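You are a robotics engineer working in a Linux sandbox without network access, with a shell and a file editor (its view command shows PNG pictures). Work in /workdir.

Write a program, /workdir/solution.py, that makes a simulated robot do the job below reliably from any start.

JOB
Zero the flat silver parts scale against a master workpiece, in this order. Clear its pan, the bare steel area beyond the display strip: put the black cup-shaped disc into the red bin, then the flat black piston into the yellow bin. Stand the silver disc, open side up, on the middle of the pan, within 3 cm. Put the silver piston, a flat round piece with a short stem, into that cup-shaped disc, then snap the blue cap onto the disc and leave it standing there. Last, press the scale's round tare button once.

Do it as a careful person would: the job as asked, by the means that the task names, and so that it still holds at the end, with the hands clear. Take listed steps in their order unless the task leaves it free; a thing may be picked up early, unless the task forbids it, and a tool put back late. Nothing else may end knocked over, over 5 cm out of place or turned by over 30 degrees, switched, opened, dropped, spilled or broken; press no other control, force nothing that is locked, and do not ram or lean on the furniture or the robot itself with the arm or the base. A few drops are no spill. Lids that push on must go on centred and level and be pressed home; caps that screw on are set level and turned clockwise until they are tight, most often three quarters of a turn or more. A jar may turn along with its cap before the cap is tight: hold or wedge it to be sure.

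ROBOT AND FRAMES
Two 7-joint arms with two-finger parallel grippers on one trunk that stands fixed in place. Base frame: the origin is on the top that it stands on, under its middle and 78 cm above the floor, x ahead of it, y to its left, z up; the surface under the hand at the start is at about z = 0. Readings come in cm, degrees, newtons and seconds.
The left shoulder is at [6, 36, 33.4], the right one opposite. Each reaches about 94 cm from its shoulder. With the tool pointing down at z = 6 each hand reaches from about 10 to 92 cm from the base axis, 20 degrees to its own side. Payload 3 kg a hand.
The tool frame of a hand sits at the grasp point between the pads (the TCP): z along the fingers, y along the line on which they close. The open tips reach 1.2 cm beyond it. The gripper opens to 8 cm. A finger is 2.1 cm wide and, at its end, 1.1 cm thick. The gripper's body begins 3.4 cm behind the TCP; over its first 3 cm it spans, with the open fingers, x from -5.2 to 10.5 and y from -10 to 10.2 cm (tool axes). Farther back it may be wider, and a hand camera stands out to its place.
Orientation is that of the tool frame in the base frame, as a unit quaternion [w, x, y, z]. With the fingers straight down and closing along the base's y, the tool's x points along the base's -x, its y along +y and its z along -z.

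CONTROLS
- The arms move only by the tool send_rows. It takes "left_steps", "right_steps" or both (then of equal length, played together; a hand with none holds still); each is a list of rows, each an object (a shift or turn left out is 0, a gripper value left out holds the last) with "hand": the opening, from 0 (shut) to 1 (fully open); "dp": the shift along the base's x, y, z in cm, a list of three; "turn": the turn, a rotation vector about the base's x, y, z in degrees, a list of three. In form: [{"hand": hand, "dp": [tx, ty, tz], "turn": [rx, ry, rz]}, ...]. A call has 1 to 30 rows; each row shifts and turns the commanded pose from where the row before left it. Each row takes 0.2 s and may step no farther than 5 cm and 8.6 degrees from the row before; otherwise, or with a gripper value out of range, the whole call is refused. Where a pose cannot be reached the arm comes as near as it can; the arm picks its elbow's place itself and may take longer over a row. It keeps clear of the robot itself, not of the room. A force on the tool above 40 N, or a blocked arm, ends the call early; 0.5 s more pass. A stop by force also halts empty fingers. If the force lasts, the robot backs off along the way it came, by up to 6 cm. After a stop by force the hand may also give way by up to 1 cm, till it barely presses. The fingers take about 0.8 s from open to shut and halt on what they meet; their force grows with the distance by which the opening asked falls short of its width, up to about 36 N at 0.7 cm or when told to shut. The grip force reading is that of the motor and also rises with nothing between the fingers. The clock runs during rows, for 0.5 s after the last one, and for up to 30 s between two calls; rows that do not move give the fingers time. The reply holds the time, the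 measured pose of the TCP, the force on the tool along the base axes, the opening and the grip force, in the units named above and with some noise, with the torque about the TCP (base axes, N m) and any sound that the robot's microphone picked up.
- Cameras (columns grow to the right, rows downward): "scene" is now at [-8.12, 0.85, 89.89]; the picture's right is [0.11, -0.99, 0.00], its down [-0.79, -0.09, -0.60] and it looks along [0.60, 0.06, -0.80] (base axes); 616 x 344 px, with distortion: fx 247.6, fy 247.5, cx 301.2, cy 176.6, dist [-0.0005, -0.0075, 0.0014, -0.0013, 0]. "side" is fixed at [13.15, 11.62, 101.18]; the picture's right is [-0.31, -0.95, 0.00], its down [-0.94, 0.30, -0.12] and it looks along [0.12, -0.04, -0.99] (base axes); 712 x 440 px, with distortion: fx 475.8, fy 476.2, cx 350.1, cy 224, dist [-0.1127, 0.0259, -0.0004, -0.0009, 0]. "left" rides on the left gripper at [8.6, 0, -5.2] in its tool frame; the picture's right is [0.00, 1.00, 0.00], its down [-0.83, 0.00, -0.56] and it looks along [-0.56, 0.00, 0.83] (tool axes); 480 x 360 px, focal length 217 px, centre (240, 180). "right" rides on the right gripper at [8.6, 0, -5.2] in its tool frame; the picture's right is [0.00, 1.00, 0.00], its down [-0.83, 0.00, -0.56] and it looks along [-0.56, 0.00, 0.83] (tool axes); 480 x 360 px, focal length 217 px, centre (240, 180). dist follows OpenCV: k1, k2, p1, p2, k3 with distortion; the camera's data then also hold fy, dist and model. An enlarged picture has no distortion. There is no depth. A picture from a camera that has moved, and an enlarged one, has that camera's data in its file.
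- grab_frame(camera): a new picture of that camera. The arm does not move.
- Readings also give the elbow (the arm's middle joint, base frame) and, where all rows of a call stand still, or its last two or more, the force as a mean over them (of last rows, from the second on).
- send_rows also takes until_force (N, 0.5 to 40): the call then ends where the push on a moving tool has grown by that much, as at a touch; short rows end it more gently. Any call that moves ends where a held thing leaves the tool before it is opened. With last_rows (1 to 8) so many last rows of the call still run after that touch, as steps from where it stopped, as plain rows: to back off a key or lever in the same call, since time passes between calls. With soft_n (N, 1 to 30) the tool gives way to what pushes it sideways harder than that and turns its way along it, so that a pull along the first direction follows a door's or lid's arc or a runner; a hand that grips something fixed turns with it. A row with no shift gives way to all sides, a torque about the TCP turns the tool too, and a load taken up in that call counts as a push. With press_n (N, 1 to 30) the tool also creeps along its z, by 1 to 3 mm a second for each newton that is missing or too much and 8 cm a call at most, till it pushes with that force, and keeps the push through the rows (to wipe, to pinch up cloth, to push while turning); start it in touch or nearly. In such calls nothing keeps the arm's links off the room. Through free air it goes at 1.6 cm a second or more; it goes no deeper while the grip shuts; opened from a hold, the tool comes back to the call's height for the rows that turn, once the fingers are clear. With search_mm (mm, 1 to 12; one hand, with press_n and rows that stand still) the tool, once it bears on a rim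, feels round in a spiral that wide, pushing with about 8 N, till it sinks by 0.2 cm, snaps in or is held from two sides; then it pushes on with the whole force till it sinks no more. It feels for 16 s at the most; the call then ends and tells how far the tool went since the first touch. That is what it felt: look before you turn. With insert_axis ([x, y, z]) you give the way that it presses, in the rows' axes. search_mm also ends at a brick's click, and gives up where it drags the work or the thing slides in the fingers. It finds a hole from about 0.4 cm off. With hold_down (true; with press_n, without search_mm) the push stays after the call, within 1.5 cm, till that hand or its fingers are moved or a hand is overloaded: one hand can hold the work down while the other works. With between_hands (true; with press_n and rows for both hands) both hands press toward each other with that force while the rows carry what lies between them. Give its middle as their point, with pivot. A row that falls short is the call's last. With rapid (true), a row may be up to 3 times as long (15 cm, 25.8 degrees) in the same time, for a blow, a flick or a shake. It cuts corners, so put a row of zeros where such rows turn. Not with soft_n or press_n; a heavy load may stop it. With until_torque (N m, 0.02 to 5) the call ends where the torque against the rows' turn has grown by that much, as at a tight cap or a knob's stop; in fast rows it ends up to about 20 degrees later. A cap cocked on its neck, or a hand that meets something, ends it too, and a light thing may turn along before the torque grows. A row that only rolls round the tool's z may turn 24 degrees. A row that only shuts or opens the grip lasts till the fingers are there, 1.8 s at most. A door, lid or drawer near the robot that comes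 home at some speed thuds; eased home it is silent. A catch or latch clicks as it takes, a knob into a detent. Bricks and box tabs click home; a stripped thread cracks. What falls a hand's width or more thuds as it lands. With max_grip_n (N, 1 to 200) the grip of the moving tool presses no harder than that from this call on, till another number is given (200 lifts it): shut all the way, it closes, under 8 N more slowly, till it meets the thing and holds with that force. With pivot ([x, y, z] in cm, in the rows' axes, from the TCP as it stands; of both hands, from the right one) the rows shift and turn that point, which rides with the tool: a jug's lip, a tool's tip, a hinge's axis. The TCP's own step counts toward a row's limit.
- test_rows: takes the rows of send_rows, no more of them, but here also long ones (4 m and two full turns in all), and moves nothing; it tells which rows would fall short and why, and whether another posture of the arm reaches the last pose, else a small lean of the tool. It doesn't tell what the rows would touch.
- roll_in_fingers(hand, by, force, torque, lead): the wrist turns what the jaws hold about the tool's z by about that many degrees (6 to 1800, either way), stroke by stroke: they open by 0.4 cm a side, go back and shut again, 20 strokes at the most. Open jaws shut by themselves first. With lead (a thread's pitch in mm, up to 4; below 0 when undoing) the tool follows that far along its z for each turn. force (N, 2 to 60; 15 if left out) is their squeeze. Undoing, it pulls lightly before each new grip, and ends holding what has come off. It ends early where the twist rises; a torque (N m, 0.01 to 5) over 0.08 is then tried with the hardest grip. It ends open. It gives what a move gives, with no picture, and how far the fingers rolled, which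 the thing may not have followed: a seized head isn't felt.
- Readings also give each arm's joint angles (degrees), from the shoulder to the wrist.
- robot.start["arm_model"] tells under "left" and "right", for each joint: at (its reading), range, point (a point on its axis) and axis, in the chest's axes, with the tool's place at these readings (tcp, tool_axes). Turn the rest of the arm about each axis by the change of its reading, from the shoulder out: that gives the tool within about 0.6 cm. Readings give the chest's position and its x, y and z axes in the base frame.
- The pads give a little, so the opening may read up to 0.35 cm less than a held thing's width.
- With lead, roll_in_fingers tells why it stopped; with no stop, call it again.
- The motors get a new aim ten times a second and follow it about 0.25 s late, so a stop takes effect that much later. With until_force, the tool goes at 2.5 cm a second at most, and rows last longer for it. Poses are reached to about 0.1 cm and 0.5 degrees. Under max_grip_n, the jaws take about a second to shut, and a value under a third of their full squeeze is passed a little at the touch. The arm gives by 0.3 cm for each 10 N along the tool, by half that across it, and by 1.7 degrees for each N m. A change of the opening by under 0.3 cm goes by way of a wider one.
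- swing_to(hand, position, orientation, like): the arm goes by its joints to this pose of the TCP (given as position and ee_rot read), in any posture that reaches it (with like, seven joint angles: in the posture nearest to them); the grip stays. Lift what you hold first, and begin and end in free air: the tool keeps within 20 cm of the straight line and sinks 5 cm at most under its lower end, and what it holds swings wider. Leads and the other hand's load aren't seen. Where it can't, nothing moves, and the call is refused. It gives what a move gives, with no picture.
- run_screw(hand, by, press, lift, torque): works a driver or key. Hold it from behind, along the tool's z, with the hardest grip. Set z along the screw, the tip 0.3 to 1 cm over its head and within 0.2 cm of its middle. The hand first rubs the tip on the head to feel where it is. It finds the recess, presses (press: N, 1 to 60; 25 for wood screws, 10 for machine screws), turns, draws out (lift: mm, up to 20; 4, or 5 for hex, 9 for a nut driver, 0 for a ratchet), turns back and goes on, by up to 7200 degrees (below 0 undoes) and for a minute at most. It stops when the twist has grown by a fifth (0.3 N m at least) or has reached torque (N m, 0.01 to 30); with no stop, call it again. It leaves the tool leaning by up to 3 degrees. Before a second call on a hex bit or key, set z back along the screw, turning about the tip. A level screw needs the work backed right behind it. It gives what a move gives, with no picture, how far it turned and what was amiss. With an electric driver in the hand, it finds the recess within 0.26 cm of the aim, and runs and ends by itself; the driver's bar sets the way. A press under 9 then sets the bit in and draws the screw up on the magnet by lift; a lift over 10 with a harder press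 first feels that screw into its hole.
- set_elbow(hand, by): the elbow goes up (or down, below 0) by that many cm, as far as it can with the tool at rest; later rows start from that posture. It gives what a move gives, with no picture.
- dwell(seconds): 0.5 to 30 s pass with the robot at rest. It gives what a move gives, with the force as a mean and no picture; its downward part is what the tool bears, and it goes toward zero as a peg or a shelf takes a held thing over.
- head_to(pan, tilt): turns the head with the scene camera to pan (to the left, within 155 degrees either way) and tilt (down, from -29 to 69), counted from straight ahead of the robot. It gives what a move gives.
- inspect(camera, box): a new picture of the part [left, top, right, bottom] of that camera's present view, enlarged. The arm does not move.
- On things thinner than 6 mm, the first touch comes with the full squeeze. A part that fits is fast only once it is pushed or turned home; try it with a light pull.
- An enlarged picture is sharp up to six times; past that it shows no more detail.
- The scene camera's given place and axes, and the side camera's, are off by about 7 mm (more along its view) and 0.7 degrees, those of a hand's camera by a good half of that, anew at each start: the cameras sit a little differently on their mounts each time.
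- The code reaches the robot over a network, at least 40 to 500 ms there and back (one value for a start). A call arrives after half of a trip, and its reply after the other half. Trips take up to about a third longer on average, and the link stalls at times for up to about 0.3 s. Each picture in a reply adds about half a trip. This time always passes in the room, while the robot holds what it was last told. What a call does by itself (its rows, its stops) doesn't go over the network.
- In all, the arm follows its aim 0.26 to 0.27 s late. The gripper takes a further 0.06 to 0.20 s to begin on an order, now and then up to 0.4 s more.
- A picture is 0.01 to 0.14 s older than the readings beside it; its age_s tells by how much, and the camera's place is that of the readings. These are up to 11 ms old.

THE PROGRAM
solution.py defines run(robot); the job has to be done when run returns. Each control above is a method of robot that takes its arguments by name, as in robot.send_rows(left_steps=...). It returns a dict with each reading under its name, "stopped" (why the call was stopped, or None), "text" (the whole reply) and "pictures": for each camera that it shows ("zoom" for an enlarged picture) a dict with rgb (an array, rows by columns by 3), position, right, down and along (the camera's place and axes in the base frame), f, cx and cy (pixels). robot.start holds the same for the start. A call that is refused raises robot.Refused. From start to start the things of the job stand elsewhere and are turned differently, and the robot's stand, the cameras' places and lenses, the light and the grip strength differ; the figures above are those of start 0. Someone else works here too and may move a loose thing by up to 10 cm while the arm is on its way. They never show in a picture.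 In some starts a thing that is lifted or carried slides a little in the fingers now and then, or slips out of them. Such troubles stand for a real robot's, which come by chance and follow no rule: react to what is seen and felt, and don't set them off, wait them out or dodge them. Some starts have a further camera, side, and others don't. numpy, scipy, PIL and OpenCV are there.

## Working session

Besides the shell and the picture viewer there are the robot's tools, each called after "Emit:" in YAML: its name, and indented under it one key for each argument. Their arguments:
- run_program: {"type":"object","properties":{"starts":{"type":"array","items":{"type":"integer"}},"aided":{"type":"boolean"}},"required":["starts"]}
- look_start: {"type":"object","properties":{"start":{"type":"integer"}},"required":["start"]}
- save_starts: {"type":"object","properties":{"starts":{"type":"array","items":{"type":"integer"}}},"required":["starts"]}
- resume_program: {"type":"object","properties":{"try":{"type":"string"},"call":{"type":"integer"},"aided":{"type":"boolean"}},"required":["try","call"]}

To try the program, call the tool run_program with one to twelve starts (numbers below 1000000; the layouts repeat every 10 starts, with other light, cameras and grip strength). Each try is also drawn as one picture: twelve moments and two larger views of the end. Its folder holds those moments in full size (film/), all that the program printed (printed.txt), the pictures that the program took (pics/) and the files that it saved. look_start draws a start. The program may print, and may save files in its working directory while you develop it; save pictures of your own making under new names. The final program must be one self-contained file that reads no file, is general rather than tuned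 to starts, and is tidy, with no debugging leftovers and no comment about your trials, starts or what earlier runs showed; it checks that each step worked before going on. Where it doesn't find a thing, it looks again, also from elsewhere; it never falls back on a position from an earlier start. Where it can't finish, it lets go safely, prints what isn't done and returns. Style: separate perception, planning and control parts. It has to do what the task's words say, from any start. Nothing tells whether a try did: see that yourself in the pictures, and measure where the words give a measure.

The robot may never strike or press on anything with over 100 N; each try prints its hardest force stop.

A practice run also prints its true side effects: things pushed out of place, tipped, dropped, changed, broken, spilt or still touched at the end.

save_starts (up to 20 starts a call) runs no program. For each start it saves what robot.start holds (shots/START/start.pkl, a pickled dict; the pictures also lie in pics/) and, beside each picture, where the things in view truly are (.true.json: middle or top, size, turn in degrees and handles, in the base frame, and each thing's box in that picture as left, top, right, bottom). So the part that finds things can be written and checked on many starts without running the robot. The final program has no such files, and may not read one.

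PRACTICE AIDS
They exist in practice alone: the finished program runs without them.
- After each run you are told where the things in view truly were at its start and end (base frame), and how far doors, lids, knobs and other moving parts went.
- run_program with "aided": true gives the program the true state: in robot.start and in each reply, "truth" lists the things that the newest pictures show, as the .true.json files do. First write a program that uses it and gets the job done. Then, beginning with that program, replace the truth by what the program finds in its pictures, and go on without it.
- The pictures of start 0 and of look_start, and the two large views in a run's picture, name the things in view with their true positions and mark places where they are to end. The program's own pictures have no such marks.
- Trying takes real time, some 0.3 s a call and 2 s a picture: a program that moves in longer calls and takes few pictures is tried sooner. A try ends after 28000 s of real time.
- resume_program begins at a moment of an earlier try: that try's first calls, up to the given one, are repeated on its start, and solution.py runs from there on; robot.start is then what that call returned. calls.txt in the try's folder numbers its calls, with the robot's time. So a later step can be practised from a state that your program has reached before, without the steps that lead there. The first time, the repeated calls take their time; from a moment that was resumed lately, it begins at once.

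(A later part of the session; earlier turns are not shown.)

View /workdir/dev/m.png

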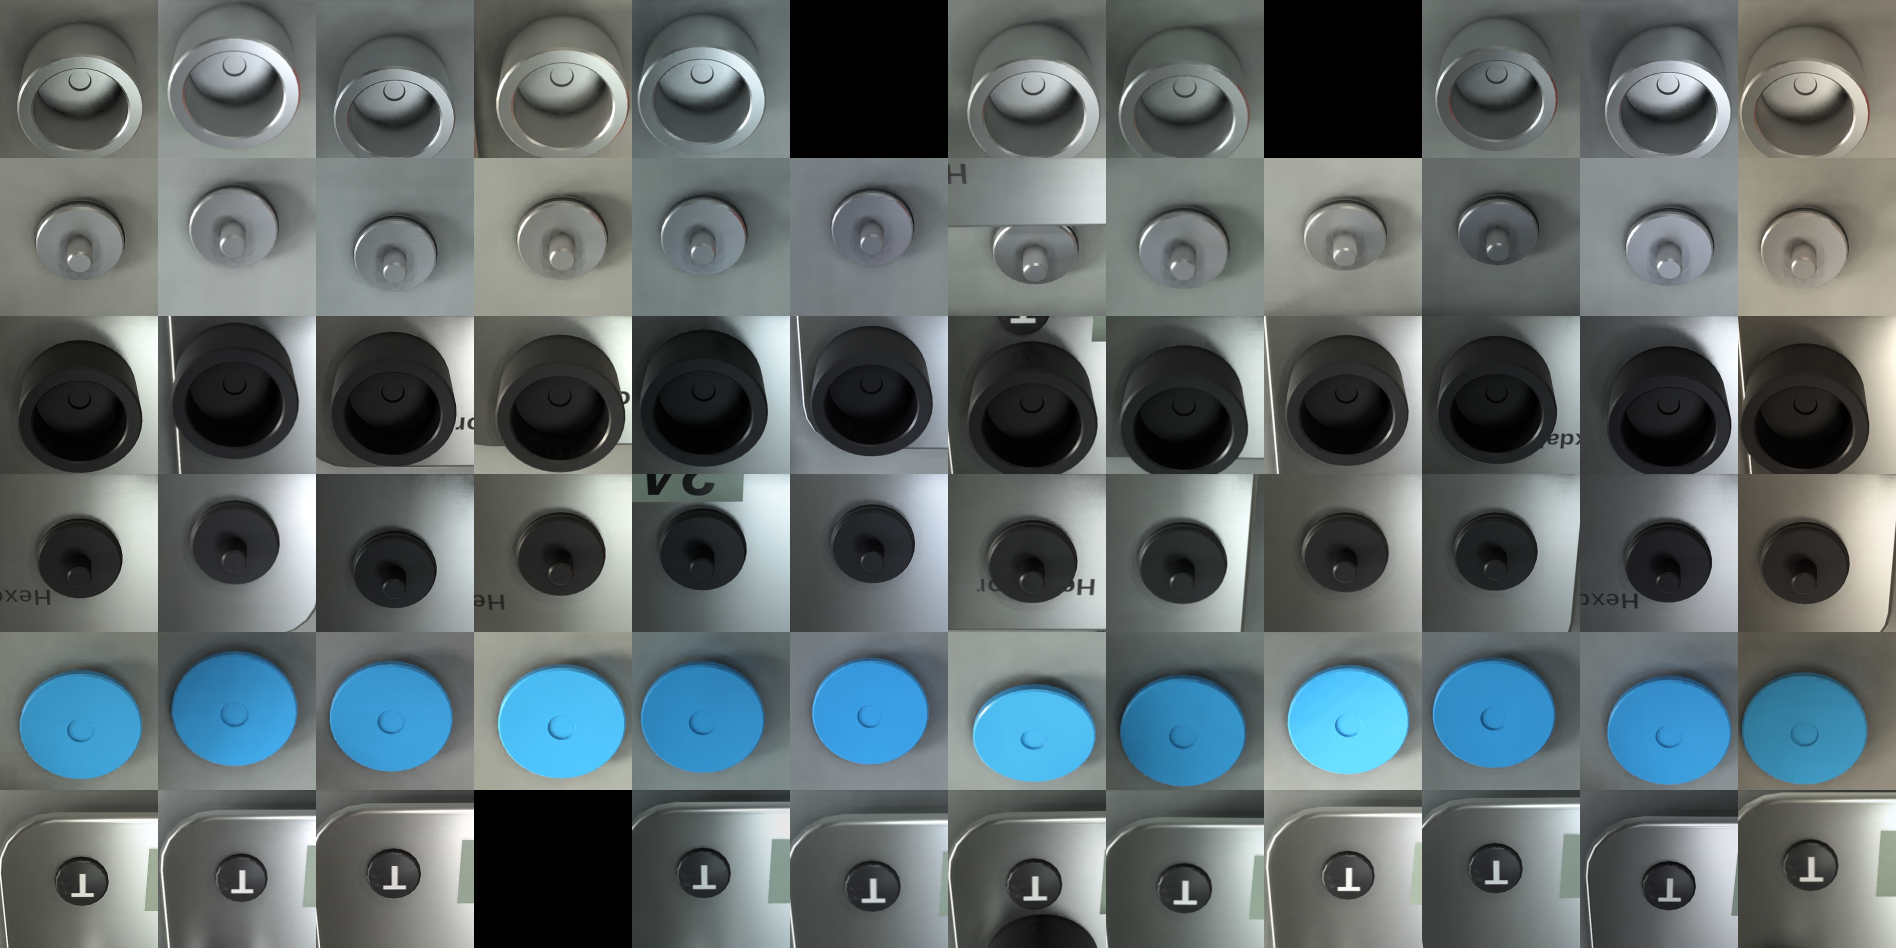

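```bash
cd /workdir; ls; ls dev runs | head -80; cat dev/base.py
```

```text
dev
pics
runs
shots
solution.py
start0
dev:
all_scene.png
all_side.png
base.py
cal5.pkl
geo.py
hand.py
kin.py
m.png
m2.png
mont.py
summ.py
sv.py
tri.py

runs:
002_start0
003_start0
004_start0
005_start0
006_start0
007_start0
008_start0
008_start1
008_start10
008_start11
008_start2
008_start3
008_start4
008_start5
008_start6
008_start7
008_start8
008_start9
import numpy as np, cv2, pickle
from scipy.spatial.transform import Rotation as Rot

def quat_R(q): return Rot.from_quat([q[1],q[2],q[3],q[0]]).as_matrix()
DOWN=np.diag([-1.0,1.0,-1.0])
def tool_R(yaw=0,pitch=0,roll=0):
    # pitch>0: fingers lean toward heading direction
    return Rot.from_euler('z',yaw,degrees=True).as_matrix()@Rot.from_euler('y',-pitch,degrees=True).as_matrix()@Rot.from_euler('x',roll,degrees=True).as_matrix()@DOWN
class Bot:
    def __init__(s,robot):
        s.r=robot; s.last=robot.start; s.n=0; s.saved={}
    def pose(s,h): return np.array(s.last[h+'_position'],float), quat_R(s.last[h+'_ee_rot'])
    def rows(s,h,p,R=None,step=4.0,ang=8.0):
        p0,R0=s.pose(h)
        dp=np.array(p,float)-p0
        rv=np.zeros(3) if R is None else Rot.from_matrix(R@R0.T).as_rotvec(degrees=True)
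        n=max(1,int(np.ceil(max(np.linalg.norm(dp)/step,np.linalg.norm(rv)/ang))))
        return [dict(dp=(dp/n).tolist(),turn=(rv/n).tolist()) for _ in range(n)]
    def send(s,h,rows,**k):
        for i in range(0,len(rows),30):
            s.last=s.r.send_rows(**{h+'_steps':rows[i:i+30]},**k)
            if s.last['stopped']: print('STOPPED',s.last['stopped']); break
        return s.last
    def move(s,h,p,R=None,step=4.0,**k):
        s.send(h,s.rows(h,p,R,step),**k)
        q,Q=s.pose(h)
        print('move',h,np.round(p,2),'->',q,'ang err',None if R is None else round(np.degrees(Rot.from_matrix(R@Q.T).magnitude()),2),s.last[h+'_wrist_force'],s.last[h+'_joint angles'])
    def grip(s,h,w,**k):
        s.send(h,[dict(hand=w/8.0)],**k)
        print('grip',h,w,s.last[h+'_grip_width'],s.last[h+'_grasp_force'])
    def grab(s,cam,name=None):
        r=s.r.grab_frame(camera=cam); p=r['pictures'][cam]
        if name: s.saved[name]=dict(p,truth=r.get('truth'))
        return p
    def zoom(s,cam,box,name=None):
        r=s.r.inspect(camera=cam,box=[int(round(b)) for b in box]); p=r['pictures']['zoom']
        if name: s.saved[name]=dict(p,truth=r.get('truth'))
        return p
    def dump(s): pickle.dump(s.saved,open('saved.pkl','wb'))
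def project(p,X):
    d=np.asarray(X,float)-p['position']
    z=d@p['along']
    return np.stack([p['cx']+p['f']*(d@p['right'])/z,p['cy']+p.get('fy',p['f'])*(d@p['down'])/z],-1)
def _go(s,h,p,R=None,step=4.0):
    s.send(h,s.rows(h,p,R,step)+[{},{}])
    q,Q=s.pose(h)
    print('go',h,np.round(p,2),'->',q,'ang err',None if R is None else round(np.degrees(Rot.from_matrix(R@Q.T).magnitude()),2),s.last[h+'_wrist_force'],s.last[h+'_grip_width'])
Bot.go=_go
def _look(s,h,X,rad,name=None):
    t,R=s.pose(h)
    p=dict(position=t+R@[8.6,0,-5.2],right=R[:,1],down=R@[-.8263,0,-.5632],along=R@[-.5632,0,.8263],f=217,cx=240,cy=180)
    a=np.linspace(0,2*np.pi,16)
    u=project(p,np.array(X)+rad*np.c_[np.cos(a),np.sin(a),0*a]); lo,hi=u.min(0),u.max(0); c=(lo+hi)/2; w=max((hi-lo)[0]/2,(hi-lo)[1]*2/3,40)
    c=np.clip(c,[w,w*.75],[480-w,360-w*.75])
    z=s.zoom(h,[c[0]-w,c[1]-w*.75,c[0]+w,c[1]+w*.75],name)
    if name: s.saved[name]['pose']=(t,R); s.saved[name]['X']=X; s.saved[name]['grip']=s.last[h+'_grip_width']
    return z
Bot.look=_look
def _touch(s,h,d,f=3,step=0.1,**k):
    s.send(h,[dict(dp=[0,0,-step])]*int(round(d/step)),until_force=f,**k)
    print('touch',s.last[h+'_position'],s.last[h+'_wrist_force'],s.last[h+'_moment'],s.last['clock'],[l for l in s.last['text'].split('\n') if not l.startswith(('left','right','chest','head','clock'))])
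Bot.touch=_touch
def _truth(s,names=('disc','piston','cap')):
    r=s.r.grab_frame(camera='side')
    print('TRUTH',[(t['name'],t['centre'],t.get('tilt')) for t in r.get('truth',[]) if t['name'] in names])
Bot.truth=_truth
def _yawto(s,h,P,yaw):
    t,R=s.pose(h); y0=np.degrees(np.arctan2(-R[1,0],-R[0,0]))
    if y0<-100: y0+=360
    if abs(yaw-y0)>100: s.go(h,(t+np.array(P))/2,tool_R((yaw+y0)/2))
    s.go(h,P,tool_R(yaw))
Bot.yawto=_yawto
def _fine(s,h,P,tol=.03,n=6):
    for i in range(n):
        e=np.array(P)-s.pose(h)[0]
        if np.linalg.norm(e[:2])<tol and abs(e[2])<.1: break
        s.send(h,[dict(dp=e.tolist()),{}])
        print('   fine',(s.pose(h)[0]-P).round(2))
Bot.fine=_fine
def _note(s,h='right'):
    print('NOTE',s.last[h+'_position'],s.last[h+'_wrist_force'],s.last.get(h+'_mean force'),s.last[h+'_moment'],s.last[h+'_grip_width'],s.last['clock'],[l for l in s.last['text'].split('\n') if not l.startswith(('left','right_','right joints','chest','head','clock'))])
Bot.note=_note
```

```bash
cd /workdir; cat dev/kin.py dev/geo.py dev/mont.py dev/sv.py; cat solution.py | tail -80
```

```text
import sys; sys.path.insert(0,'dev')
from base import *
class Chain:
    def __init__(s,start,h):
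        m=start['arm_model'][h]; s.at=np.array(m['at']); s.rng=np.array(m['range']); s.pt=np.array(m['point'])+start['chest position']; s.ax=np.array(m['axis']); s.ax/=np.linalg.norm(s.ax,axis=1)[:,None]
        s.tcp=np.array(m['tcp'])+start['chest position']; s.R=np.array(m['tool_axes']).T
    def fk(s,q):
        R=np.eye(3); t=np.zeros(3); P=[];A=[]
        for i in range(7):
            P.append(R@s.pt[i]+t); A.append(R@s.ax[i])
            r=Rot.from_rotvec(s.ax[i]*np.radians(q[i]-s.at[i])).as_matrix()
            t=t+R@(s.pt[i]-r@s.pt[i]); R=R@r
        return R@s.tcp+t,R@s.R,np.array(P),np.array(A)
if __name__=='__main__':
    for st in (0,3,8):
      d=pickle.load(open(f'shots/{st}/start.pkl','rb'))
      for h in ('left','right'):
        c=Chain(d,h); p,R,P,A=c.fk(np.zeros(7)); print(h,p.round(2),R.round(3).tolist(),P.round(2).tolist(),A.round(3).tolist())
    d=pickle.load(open(f'shots/0/start.pkl','rb'))
    c=Chain(d,'right')
    print(c.fk([43.5, 16.0, 16.1, 130.6, -7.9, 34.3, 65.5])[0],[32.71,10.19,13.71])
    print(c.fk([67.1, -12.4, -9.4, 142.5, 135.1, 49.0, -59.2])[0],[29.99,14.98,40.02])
    print(c.fk([33.4, -28.8, 9.0, 168.5, 6.9, 39.9, 36.1])[0],[30.15,-15,20.29])
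import sys; sys.path.insert(0,'dev')
from base import *
from scipy.ndimage import map_coordinates
from scipy.optimize import minimize, least_squares
S=pickle.load(open('runs/005_start0/saved.pkl','rb'))
def cam(p,c):
    A=np.c_[p['right'],p['down'],p['along']]; U,_,V=np.linalg.svd(A); A=U@V
    B=A@Rot.from_rotvec(c[3:6]).as_matrix()
    return dict(p,position=p['position']+A@c[:3],right=B[:,0],down=B[:,1],along=B[:,2],f=p['f']*(1+c[6]) if len(c)>6 else p['f'],cx=p['cx']-.5,cy=p['cy']-.5)
def grads(p,s):
    g=cv2.GaussianBlur(np.sqrt(p['rgb'].astype(np.float32)+4),(0,0),s)
    return cv2.Sobel(g,cv2.CV_32F,1,0)/8*s,cv2.Sobel(g,cv2.CV_32F,0,1)/8*s
a=np.linspace(0,2*np.pi,120,endpoint=False); U=np.c_[np.cos(a),np.sin(a),0*a]
def ev(C,G,X,r,z):
    u=project(C,X+r*U+[0,0,z]); t=np.roll(u,-1,0)-np.roll(u,1,0); t/=np.linalg.norm(t,axis=1)[:,None]
    m=u.astype(np.float32)[None]
    gx=cv2.remap(G[0],m[...,0],m[...,1],cv2.INTER_LINEAR)[0]; gy=cv2.remap(G[1],m[...,0],m[...,1],cv2.INTER_LINEAR)[0]
    g=np.linalg.norm(gx*t[:,1:2]-gy*t[:,0:1],axis=1)
    return g/(g+.2)
models=dict(cap=((42,-1.8,0),[(1.94,.8),(.45,.8)]),cup=((25.3,22.3,0),[(1.94,2.5),(1.56,2.5),(2.0,2.44),(1.5,2.44)]),bd=((30.8,6.7,1.8),[(1.94,2.1),(1.56,2.1),(2.0,2.04),(1.5,2.04)]),
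  pis=((48,10.4,0),[(1.34,.5),(.33,1.6),(.4,1.53),(1.41,.43)]),bp=((36.3,13.3,1.8),[(1.34,.5),(.33,1.6),(.4,1.53),(1.41,.43)]),tare=((25.3,5,1.8),[(.95,.25)]))
c=np.zeros(7); pos={k:np.array(v[0],float) for k,v in models.items()}
keys=[k for k in S if k.split('_')[0] in models and k.split('_')[0]!='tare']
for it in range(3):
    obs=[]
    for k in keys:
        n=k.split('_')[0]; C=cam(S[k],c); X=pos[n].copy(); circ=models[n][1]
        if it==0:
            G=grads(S[k],2.5); best=max(((sum(ev(C,G,X+[dx,dy,0],*q).mean() for q in circ),dx,dy) for dx in np.arange(-.7,.71,.05) for dy in np.arange(-.7,.71,.05))); X+= [best[1],best[2],0]
        for s in (2,1):
            G=grads(S[k],s)
            r=minimize(lambda d:-sum(ev(C,G,X+d,*q).mean() for q in circ),np.zeros(3),method='Nelder-Mead',options=dict(initial_simplex=np.r_[np.zeros((1,3)),np.eye(3)*.02],xatol=1e-3,fatol=1e-5)); X=X+r.x
        z=circ[0][1]
        obs.append((k,n,project(C,X+[0,0,z]),z,X))
    names=['cap','cup','bd','pis','bp']
    def res(v):
        o=[]
        for k,n,u,z,X in obs:
            C=cam(S[k],v[:7]); i=names.index(n); P=np.r_[v[7+2*i:9+2*i],pos[n][2]+z]
            o+=list((project(C,P)-u)/C['f']*np.linalg.norm(P-C['position']))
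        return np.r_[o,v[6]*(100 if len(sys.argv)<2 else 0)]
    r=least_squares(res,np.r_[c,np.concatenate([pos[n][:2] for n in names])],loss='soft_l1',f_scale=.01)
    c=r.x[:7]
    for i,n in enumerate(names): pos[n][:2]=r.x[7+2*i:9+2*i]
    print(it,c[:3].round(3),np.degrees(c[3:6]).round(3),c[6],{n:pos[n].round(3) for n in names},np.abs(r.fun).mean())
for (k,n,u,z,X),e in zip(obs,r.fun[:-1].reshape(-1,2)): print(k,e.round(3),(X-pos[n]).round(3))
out=[]
for n in ['cap','cup','pis','bp','tare']:
    rs=np.arange(0.2,2.2,.01); zs=np.arange(-.1,2.7,.01); M=np.zeros((len(zs),len(rs)))
    for k in S:
        if k.split('_')[0]!=n: continue
        C=cam(S[k],c); G=grads(S[k],.8)
        for j,z in enumerate(zs):
            u=project(C,pos[n]+rs[:,None,None]*U+[0,0,z]); t=np.roll(u,-1,1)-np.roll(u,1,1); t/=np.linalg.norm(t,axis=2)[...,None]; m=u.astype(np.float32)
            gx=cv2.remap(G[0],m[...,0],m[...,1],cv2.INTER_LINEAR); gy=cv2.remap(G[1],m[...,0],m[...,1],cv2.INTER_LINEAR)
            g=np.linalg.norm(gx*t[...,1:2]-gy*t[...,0:1],axis=2); M[j]+=(g/(g+.2)).mean(1)
    from scipy.ndimage import maximum_filter
    pk=np.argwhere((M==maximum_filter(M,5))&(M>M.max()*.55)); print(n,[(round(rs[i],2),round(zs[j],2),round(M[j,i]/M.max(),2)) for j,i in sorted(pk.tolist(),key=lambda p:-M[p[0],p[1]])[:12]].__repr__().replace('np.float64',''))
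    out.append(cv2.resize(((M-M.min())/(M.max()-M.min())*255).astype(np.uint8)[::-1],None,fx=1.8,fy=1.8))
cv2.imwrite('dev/m.png',np.hstack(out))
pickle.dump((c,pos),open('dev/cal5.pkl','wb'))
import sys
from PIL import Image, ImageDraw
out=sys.argv[1]; cols=int(sys.argv[2]); fs=sys.argv[3:]
ims=[Image.open(f).convert('RGB') for f in fs]
w=min(max(i.size[0] for i in ims),1900//cols); h=int(w*max(i.size[1]/i.size[0] for i in ims))
M=Image.new('RGB',(w*cols,h*((len(ims)+cols-1)//cols)))
for k,(i,f) in enumerate(zip(ims,fs)):
    i=i.resize((w,int(w*i.size[1]/i.size[0])),Image.LANCZOS); ImageDraw.Draw(i).text((3,3),f[-32:],fill=(255,255,0)); M.paste(i,((k%cols)*w,(k//cols)*h))
M.save(out)
import pickle,cv2,numpy as np,sys
S=pickle.load(open(sys.argv[1]+'/saved.pkl','rb'))
ks=sys.argv[2:] or list(S)
ims=[cv2.resize(S[k]['rgb'],(400,300),interpolation=cv2.INTER_AREA) for k in ks]
for i,k in zip(ims,ks): cv2.putText(i,k,(4,14),0,.5,(255,255,0),1)
while len(ims)%4: ims.append(ims[0]*0)
cv2.imwrite('dev/m.png',np.vstack([np.hstack(ims[i:i+4]) for i in range(0,len(ims),4)])[:,:,::-1])
    print('go',h,np.round(p,2),'->',q,'ang err',None if R is None else round(np.degrees(Rot.from_matrix(R@Q.T).magnitude()),2),s.last[h+'_wrist_force'],s.last[h+'_grip_width'])
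Bot.go=_go
def _look(s,h,X,rad,name=None):
    t,R=s.pose(h)
    p=dict(position=t+R@[8.6,0,-5.2],right=R[:,1],down=R@[-.8263,0,-.5632],along=R@[-.5632,0,.8263],f=217,cx=240,cy=180)
    a=np.linspace(0,2*np.pi,16)
    u=project(p,np.array(X)+rad*np.c_[np.cos(a),np.sin(a),0*a]); lo,hi=u.min(0),u.max(0); c=(lo+hi)/2; w=max((hi-lo)[0]/2,(hi-lo)[1]*2/3,40)
    c=np.clip(c,[w,w*.75],[480-w,360-w*.75])
    z=s.zoom(h,[c[0]-w,c[1]-w*.75,c[0]+w,c[1]+w*.75],name)
    if name: s.saved[name]['pose']=(t,R); s.saved[name]['X']=X; s.saved[name]['grip']=s.last[h+'_grip_width']
    return z
Bot.look=_look
def _touch(s,h,d,f=3,step=0.1,**k):
    s.send(h,[dict(dp=[0,0,-step])]*int(round(d/step)),until_force=f,**k)
    print('touch',s.last[h+'_position'],s.last[h+'_wrist_force'],s.last[h+'_moment'],s.last['clock'],[l for l in s.last['text'].split('\n') if not l.startswith(('left','right','chest','head','clock'))])
Bot.touch=_touch
def _truth(s,names=('disc','piston','cap')):
    r=s.r.grab_frame(camera='side')
    print('TRUTH',[(t['name'],t['centre'],t.get('tilt')) for t in r.get('truth',[]) if t['name'] in names])
Bot.truth=_truth
def _yawto(s,h,P,yaw):
    t,R=s.pose(h); y0=np.degrees(np.arctan2(-R[1,0],-R[0,0]))
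    if y0<-100: y0+=360
    if abs(yaw-y0)>100: s.go(h,(t+np.array(P))/2,tool_R((yaw+y0)/2))
    s.go(h,P,tool_R(yaw))
Bot.yawto=_yawto
def _fine(s,h,P,tol=.03,n=6):
    for i in range(n):
        e=np.array(P)-s.pose(h)[0]
        if np.linalg.norm(e[:2])<tol and abs(e[2])<.1: break
        s.send(h,[dict(dp=e.tolist()),{}])
        print('   fine',(s.pose(h)[0]-P).round(2))
Bot.fine=_fine
def _note(s,h='right'):
    print('NOTE',s.last[h+'_position'],s.last[h+'_wrist_force'],s.last.get(h+'_mean force'),s.last[h+'_moment'],s.last[h+'_grip_width'],s.last['clock'],[l for l in s.last['text'].split('\n') if not l.startswith(('left','right_','right joints','chest','head','clock'))])
Bot.note=_note
import builtins
def run(robot):
    b=Bot(robot); things={}
    real=builtins.print
    globals()['print']=lambda *a,**k: None
    def note(r):
        for t in r.get('truth') or []:
            X=t.get('centre',t.get('top')); n=t['name']
            if n=='disc': n='red' if X[2]>10 else 'bd' if t['size'][2]<2.3 else 'cup'
            if n=='piston': n='bp' if X[2]>2 else 'pis'
            if n in things and things[n].get('centre')!=t.get('centre'): real('MOVED',n,things[n]['centre'],X,b.last['left_position'],b.last['right_position'])
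            things[n]=t
        return dict(things)
    def keep(name,h=None):
        b.saved[name]['things']=note(b.saved[name]); b.saved[name]['hand']=h
    note(robot.start)
    for h,s in (('left',1),('right',-1)):
        b.go(h,b.pose(h)[0]*[1,1,0]+[0,0,32]); b.go(h,[45,s*42,32]); b.go(h,[30,s*72,32],tool_R(s*40))
    robot.head_to(pan=0,tilt=65)
    p=b.grab('scene','scene'); keep('scene')
    u=project(p,np.array([[55,45,0],[55,-45,0],[8,45,0],[8,-45,0]])); lo,hi=u.min(0),u.max(0)
    b.zoom('scene',[lo[0],lo[1],hi[0],hi[1]],'scene_z'); keep('scene_z')
    for h,s in (('left',1),('right',-1)):
        b.go(h,[42,s*30,30],tool_R(0))
        b.go(h,[30,s*4,28],tool_R(0,-15)); b.grab(h,h+'_w'); keep(h+'_w',h)
        for i,box in enumerate([[80,10,280,160],[200,10,400,160],[80,100,280,250],[200,100,400,250]]):
            b.zoom(h,box,f'{h}_t{i}'); keep(f'{h}_t{i}',h)
        b.go(h,[42,s*-8,30],tool_R(0,-15)); b.grab(h,h+'_w2'); keep(h+'_w2',h)
        sh=np.array([6,36*s,0]); face=things['pallet plate']['centre'][0]-5
        for n in ['bd','bp','cup','pis','cap','parts scale tare button']:
            X=np.array(things[n]['centre']); d=np.linalg.norm((X-sh)[:2])
            if not 35<d<70 or X[0]<15: continue
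            if h=='left' and n in ('bp',): continue
            P=np.array([min(X[0],face-8),X[1],X[2]+10])
            b.go(h,[P[0],P[1],24],tool_R(0)); b.go(h,P)
            k=f'{h}_c_{n.split()[-2] if " " in n else n}'
            b.look(h,X,3.0,k); keep(k,h)
            b.go(h,[P[0],P[1],24])
        pan=things['parts scale pan']['top']
        if h=='right':
            b.go(h,[27,2,24],tool_R(0))
        b.go(h,[42,s*30,30],tool_R(0)); 
        if h=='left': b.go(h,[30,s*72,32],tool_R(s*40))
    b.dump()
```

```bash
cd /workdir; python -c "
import pickle,json
d=pickle.load(open('shots/6/start.pkl','rb'))
print([k for k in d]); print(d['arm_model']['right']); print({k:(v.keys()) for k,v in d['pictures'].items()})
print(d['text'][:1500])
"; cat shots/6/pics/*scene.true.json | head -c 3500; ls runs/008_start6 runs/008_start6/*/ | head -80
```

```text
['stopped', 'text', 'clock', 'left_position', 'left_ee_rot', 'left_wrist_force', 'left_moment', 'left_grip_width', 'left_grasp_force', 'left_joint angles', 'left_elbow', 'right_position', 'right_ee_rot', 'right_wrist_force', 'right_moment', 'right_grip_width', 'right_grasp_force', 'right_joint angles', 'right_elbow', 'chest position', 'chest axes', 'head pan, tilt', 'pictures', 'arm_model']
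{'at': [16.07, 16.58, 3.7, 93.56, -1.12, 69.9, 20.01], 'range': [[-164.0, 164.0], [-99.0, 99.0], [-164.0, 164.0], [6.0, 174.0], [-164.0, 164.0], [-33.0, 179.0], [-209.0, 119.0]], 'point': [[6.0, -36.0, 0.0], [6.0, -36.0, 0.0], [14.66, -33.5, 30.29], [22.1, -30.81, 27.94], [58.7, -17.65, 22.49], [58.7, -17.65, 22.49], [66.97, -14.64, 11.79]], 'axis': [[0.0, 0.0, 1.0], [-0.2769, 0.9609, 0.0], [0.2741, 0.079, 0.9584], [-0.3358, 0.9418, 0.0184], [0.8824, 0.3213, -0.3436], [-0.3421, 0.9396, 0.0], [0.0, 0.0, -1.0]], 'slides': [False, False, False, False, False, False, False], 'tcp': [66.97, -14.64, 1.79], 'tool_axes': [[-1.0, 0.0, 0.0], [0.0, 1.0, 0.0], [0.0, 0.0, -1.0]]}
{'scene': dict_keys(['position', 'right', 'down', 'along', 'f', 'cx', 'cy', 'fy', 'dist', 'model', 'age_s', 'rgb']), 'right': dict_keys(['position', 'right', 'down', 'along', 'f', 'cx', 'cy', 'age_s', 'rgb']), 'left': dict_keys(['position', 'right', 'down', 'along', 'f', 'cx', 'cy', 'age_s', 'rgb']), 'side': dict_keys(['position', 'right', 'down', 'along', 'f', 'cx', 'cy', 'fy', 'dist', 'model', 'age_s', 'rgb'])}
clock: 0.0
left_position: [49.48, 36.88, 29.91]
left_ee_rot: [0.0, 0.0, 1.0, 0.0]
left_wrist_force: [-0.2, 0.1, 0.3]
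left_moment: [0.01, 0.0, 0.01]
left_grip_width: 7.98
left_grasp_force: 0.2
left_joint angles: [-2.1, -17.1, 0.9, 142.4, 0.3, 54.8, -1.4]
left_elbow: [4.43, 35.68, 65.93]
right_position: [66.97, -14.64, 35.19]
right_ee_rot: [0.0, 0.0, 1.0, 0.0]
right_wrist_force: [0.0, -0.6, 0.4]
right_moment: [-0.01, -0.03, 0.01]
right_grip_width: 7.98
right_grasp_force: 0.1
right_joint angles: [16.1, 16.6, 3.7, 93.6, -1.1, 69.9, 20.0]
right_elbow: [22.0, -30.88, 61.39]
chest position: [-0.0, 0.0, 33.4]
chest axes: [[1.0, 0.0, 0.0], [0.0, 1.0, 0.0], [0.0, 0.0, 1.0]]
head pan, tilt: [-3.3, 64.8]
{"time_s": 0.0, "things": [{"name": "disc", "centre": [26.9, 1.2, 2.9], "size": [4.0, 4.0, 2.1], "yaw": -35.0, "tilt": 0, "foot_top_z": [1.8, 3.9], "box": [282, 180, 294, 194]}, {"name": "rejects bin", "centre": [38.2, 29.2, 2.5], "size": [15.0, 10.0, 5.0], "yaw": -23.0, "tilt": 0, "foot_top_z": [0.0, 5.0], "box": [176, 139, 228, 188]}, {"name": "piston", "centre": [35.4, 6.0, 2.6], "size": [2.9, 2.9, 1.6], "yaw": 106.0, "tilt": 0, "foot_top_z": [1.8, 3.4], "box": [268, 161, 278, 170]}, {"name": "pistons bin", "centre": [41.5, -18.4, 2.5], "size": [15.0, 10.0, 5.0], "yaw": 107.0, "tilt": 0, "foot_top_z": [0.0, 5.0], "box": [317, 123, 371, 167]}, {"name": "disc", "centre": [19.7, 17.7, 1.3], "size": [4.0, 4.0, 2.5], "yaw": -88.0, "tilt": 0, "foot_top_z": [0.0, 2.5], "box": [229, 206, 244, 221]}, {"name": "parts scale pan", "top": [31.8, 6.1, 1.8], "size": [13.6, 9.0], "yaw": -90.0}, {"name": "piston", "centre": [40.5, 10.0, 0.8], "size": [2.9, 2.9, 1.6], "yaw": 0.0, "tilt": 0, "foot_top_z": [0.0, 1.6], "box": [257, 151, 266, 159]}, {"name": "parts scale tare button", "centre": [23.8, 0.9, 1.9], "handles": [[23.8, 0.9, 2.1]], "moves": "slides", "axis": [0.0, 0.0, -1.0], "now": -0.0, "shut_open": [0.0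, 0.2], "box": [287, 194, 293, 200]}, {"name": "disc", "centre": [46.4, 16.1, 16.1], "size": [4.0, 4.0, 2.5], "yaw": 0.0, "tilt": 0, "foot_top_z": [14.9, 17.4], "box": [228, 107, 242, 122]}, {"name": "emergency stop", "centre": [39.0, 44.9, 8.1], "handles": [[39.0, 44.9, 8.6]], "moves": "slides", "axis": [0.0, 0.0, -1.0], "now": 0.0, "shut_open": [0.0, 0.8], "box": [141, 147, 154, 159]}, {"name": "conveyor stop button", "centre": [33.2, 44.9, 6.0], "handles": [[33.2, 44.9, 6.3]], "moves": "slides", "axis": [0.0, 0.0, -1.0], "now": -0.0, "shut_open": [0.0, 0.4], "box": [144, 169, 152, 176]}, {"name": "conveyor start button", "centre": [33.2, 48.8, 6.0], "handles": [[33.2, 48.8, 6.3]], "moves": "slides", "axis": [0.0, 0.0, -1.0], "now": -0.0, "shut_open": [0.0, 0.4], "box": [131, 170, 140, 177]}, {"name": "pallet plate", "centre": [49.5, 9.8, 13.0], "size": [11.5, 18.5, 4.4], "yaw": 0.0, "tilt": 0, "foot_top_z": [10.8, 15.2], "box": [226, 91, 287, 125]}, {"name": "belt speed dial", "centre": [34.1, 53.5, 6.4], "handles": [[34.1, 53.5, 6.9]], "moves": "turns", "axis": [0.0, 0.0, -1.0], "pivot": [34.1, 53.5, 5.5], "now": 0.0, "shut_open": [-45.0, 45.0], "box": [116, 166, 125, 176]}, {"name": "main switch", "centre": [39.6, 60.3, 6.4], "handles": [[39.6, 60.3, 6.9]], "moves": "turns", "axis": [0.0, 0.0, -1.0], "pivot": [39.6, 60.3, 5.5], "now": 90.0, "shut_open": [0.0, 90.0], "box": [95, 153, 108, 162]}, {"name": "destination switch", "centre": [34.3, 60.3, 6.4], "handles": [[34.3, 60.3, 6.9]], "moves": "turns", "axis": [0.0, 0.0, -1.0], "pivot": [34.3, 60.3, 5.5], "now": -45.0, "shut_open": [-45.0, 45.0], "box": [93, 167, 104, 177]}]}runs/008_start6:
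calls.txt
film
film.png
pics
printed.txt
saved.pkl
solution.py

runs/008_start6/film/:
00_0s.png
01_13s.png
02_14s.png
03_26s.png
04_37s.png
05_43s.png
06_56s.png
07_62s.png
08_73s.png
09_85s.png
10_91s.png
11_101s.png

runs/008_start6/pics/:
000_left.json
000_left.png
000_right.json
000_right.png
000_scene.json
000_scene.png
000_side.json
000_side.png
010_scene.json
010_scene.png
011_zoom.json
011_zoom.png
015_left.json
015_left.png
016_zoom.json
016_zoom.png
017_zoom.json
017_zoom.png
018_zoom.json
018_zoom.png
019_zoom.json
019_zoom.png
021_left.json
021_left.png
025_zoom.json
025_zoom.png
030_zoom.json
030_zoom.png
035_zoom.json
035_zoom.png
040_zoom.json
040_zoom.png
048_right.json
048_right.png
049_zoom.json
049_zoom.png
050_zoom.json
050_zoom.png
051_zoom.json
051_zoom.png
052_zoom.json
052_zoom.png
055_right.json
055_right.png
058_zoom.json
058_zoom.png
063_zoom.json
063_zoom.png
068_zoom.json
068_zoom.png
073_zoom.json
073_zoom.png
078_zoom.json
078_zoom.png
083_zoom.json
083_zoom.png
```

```bash
cd /workdir; python dev/sv.py runs/008_start6
```

```text
(no output)
```

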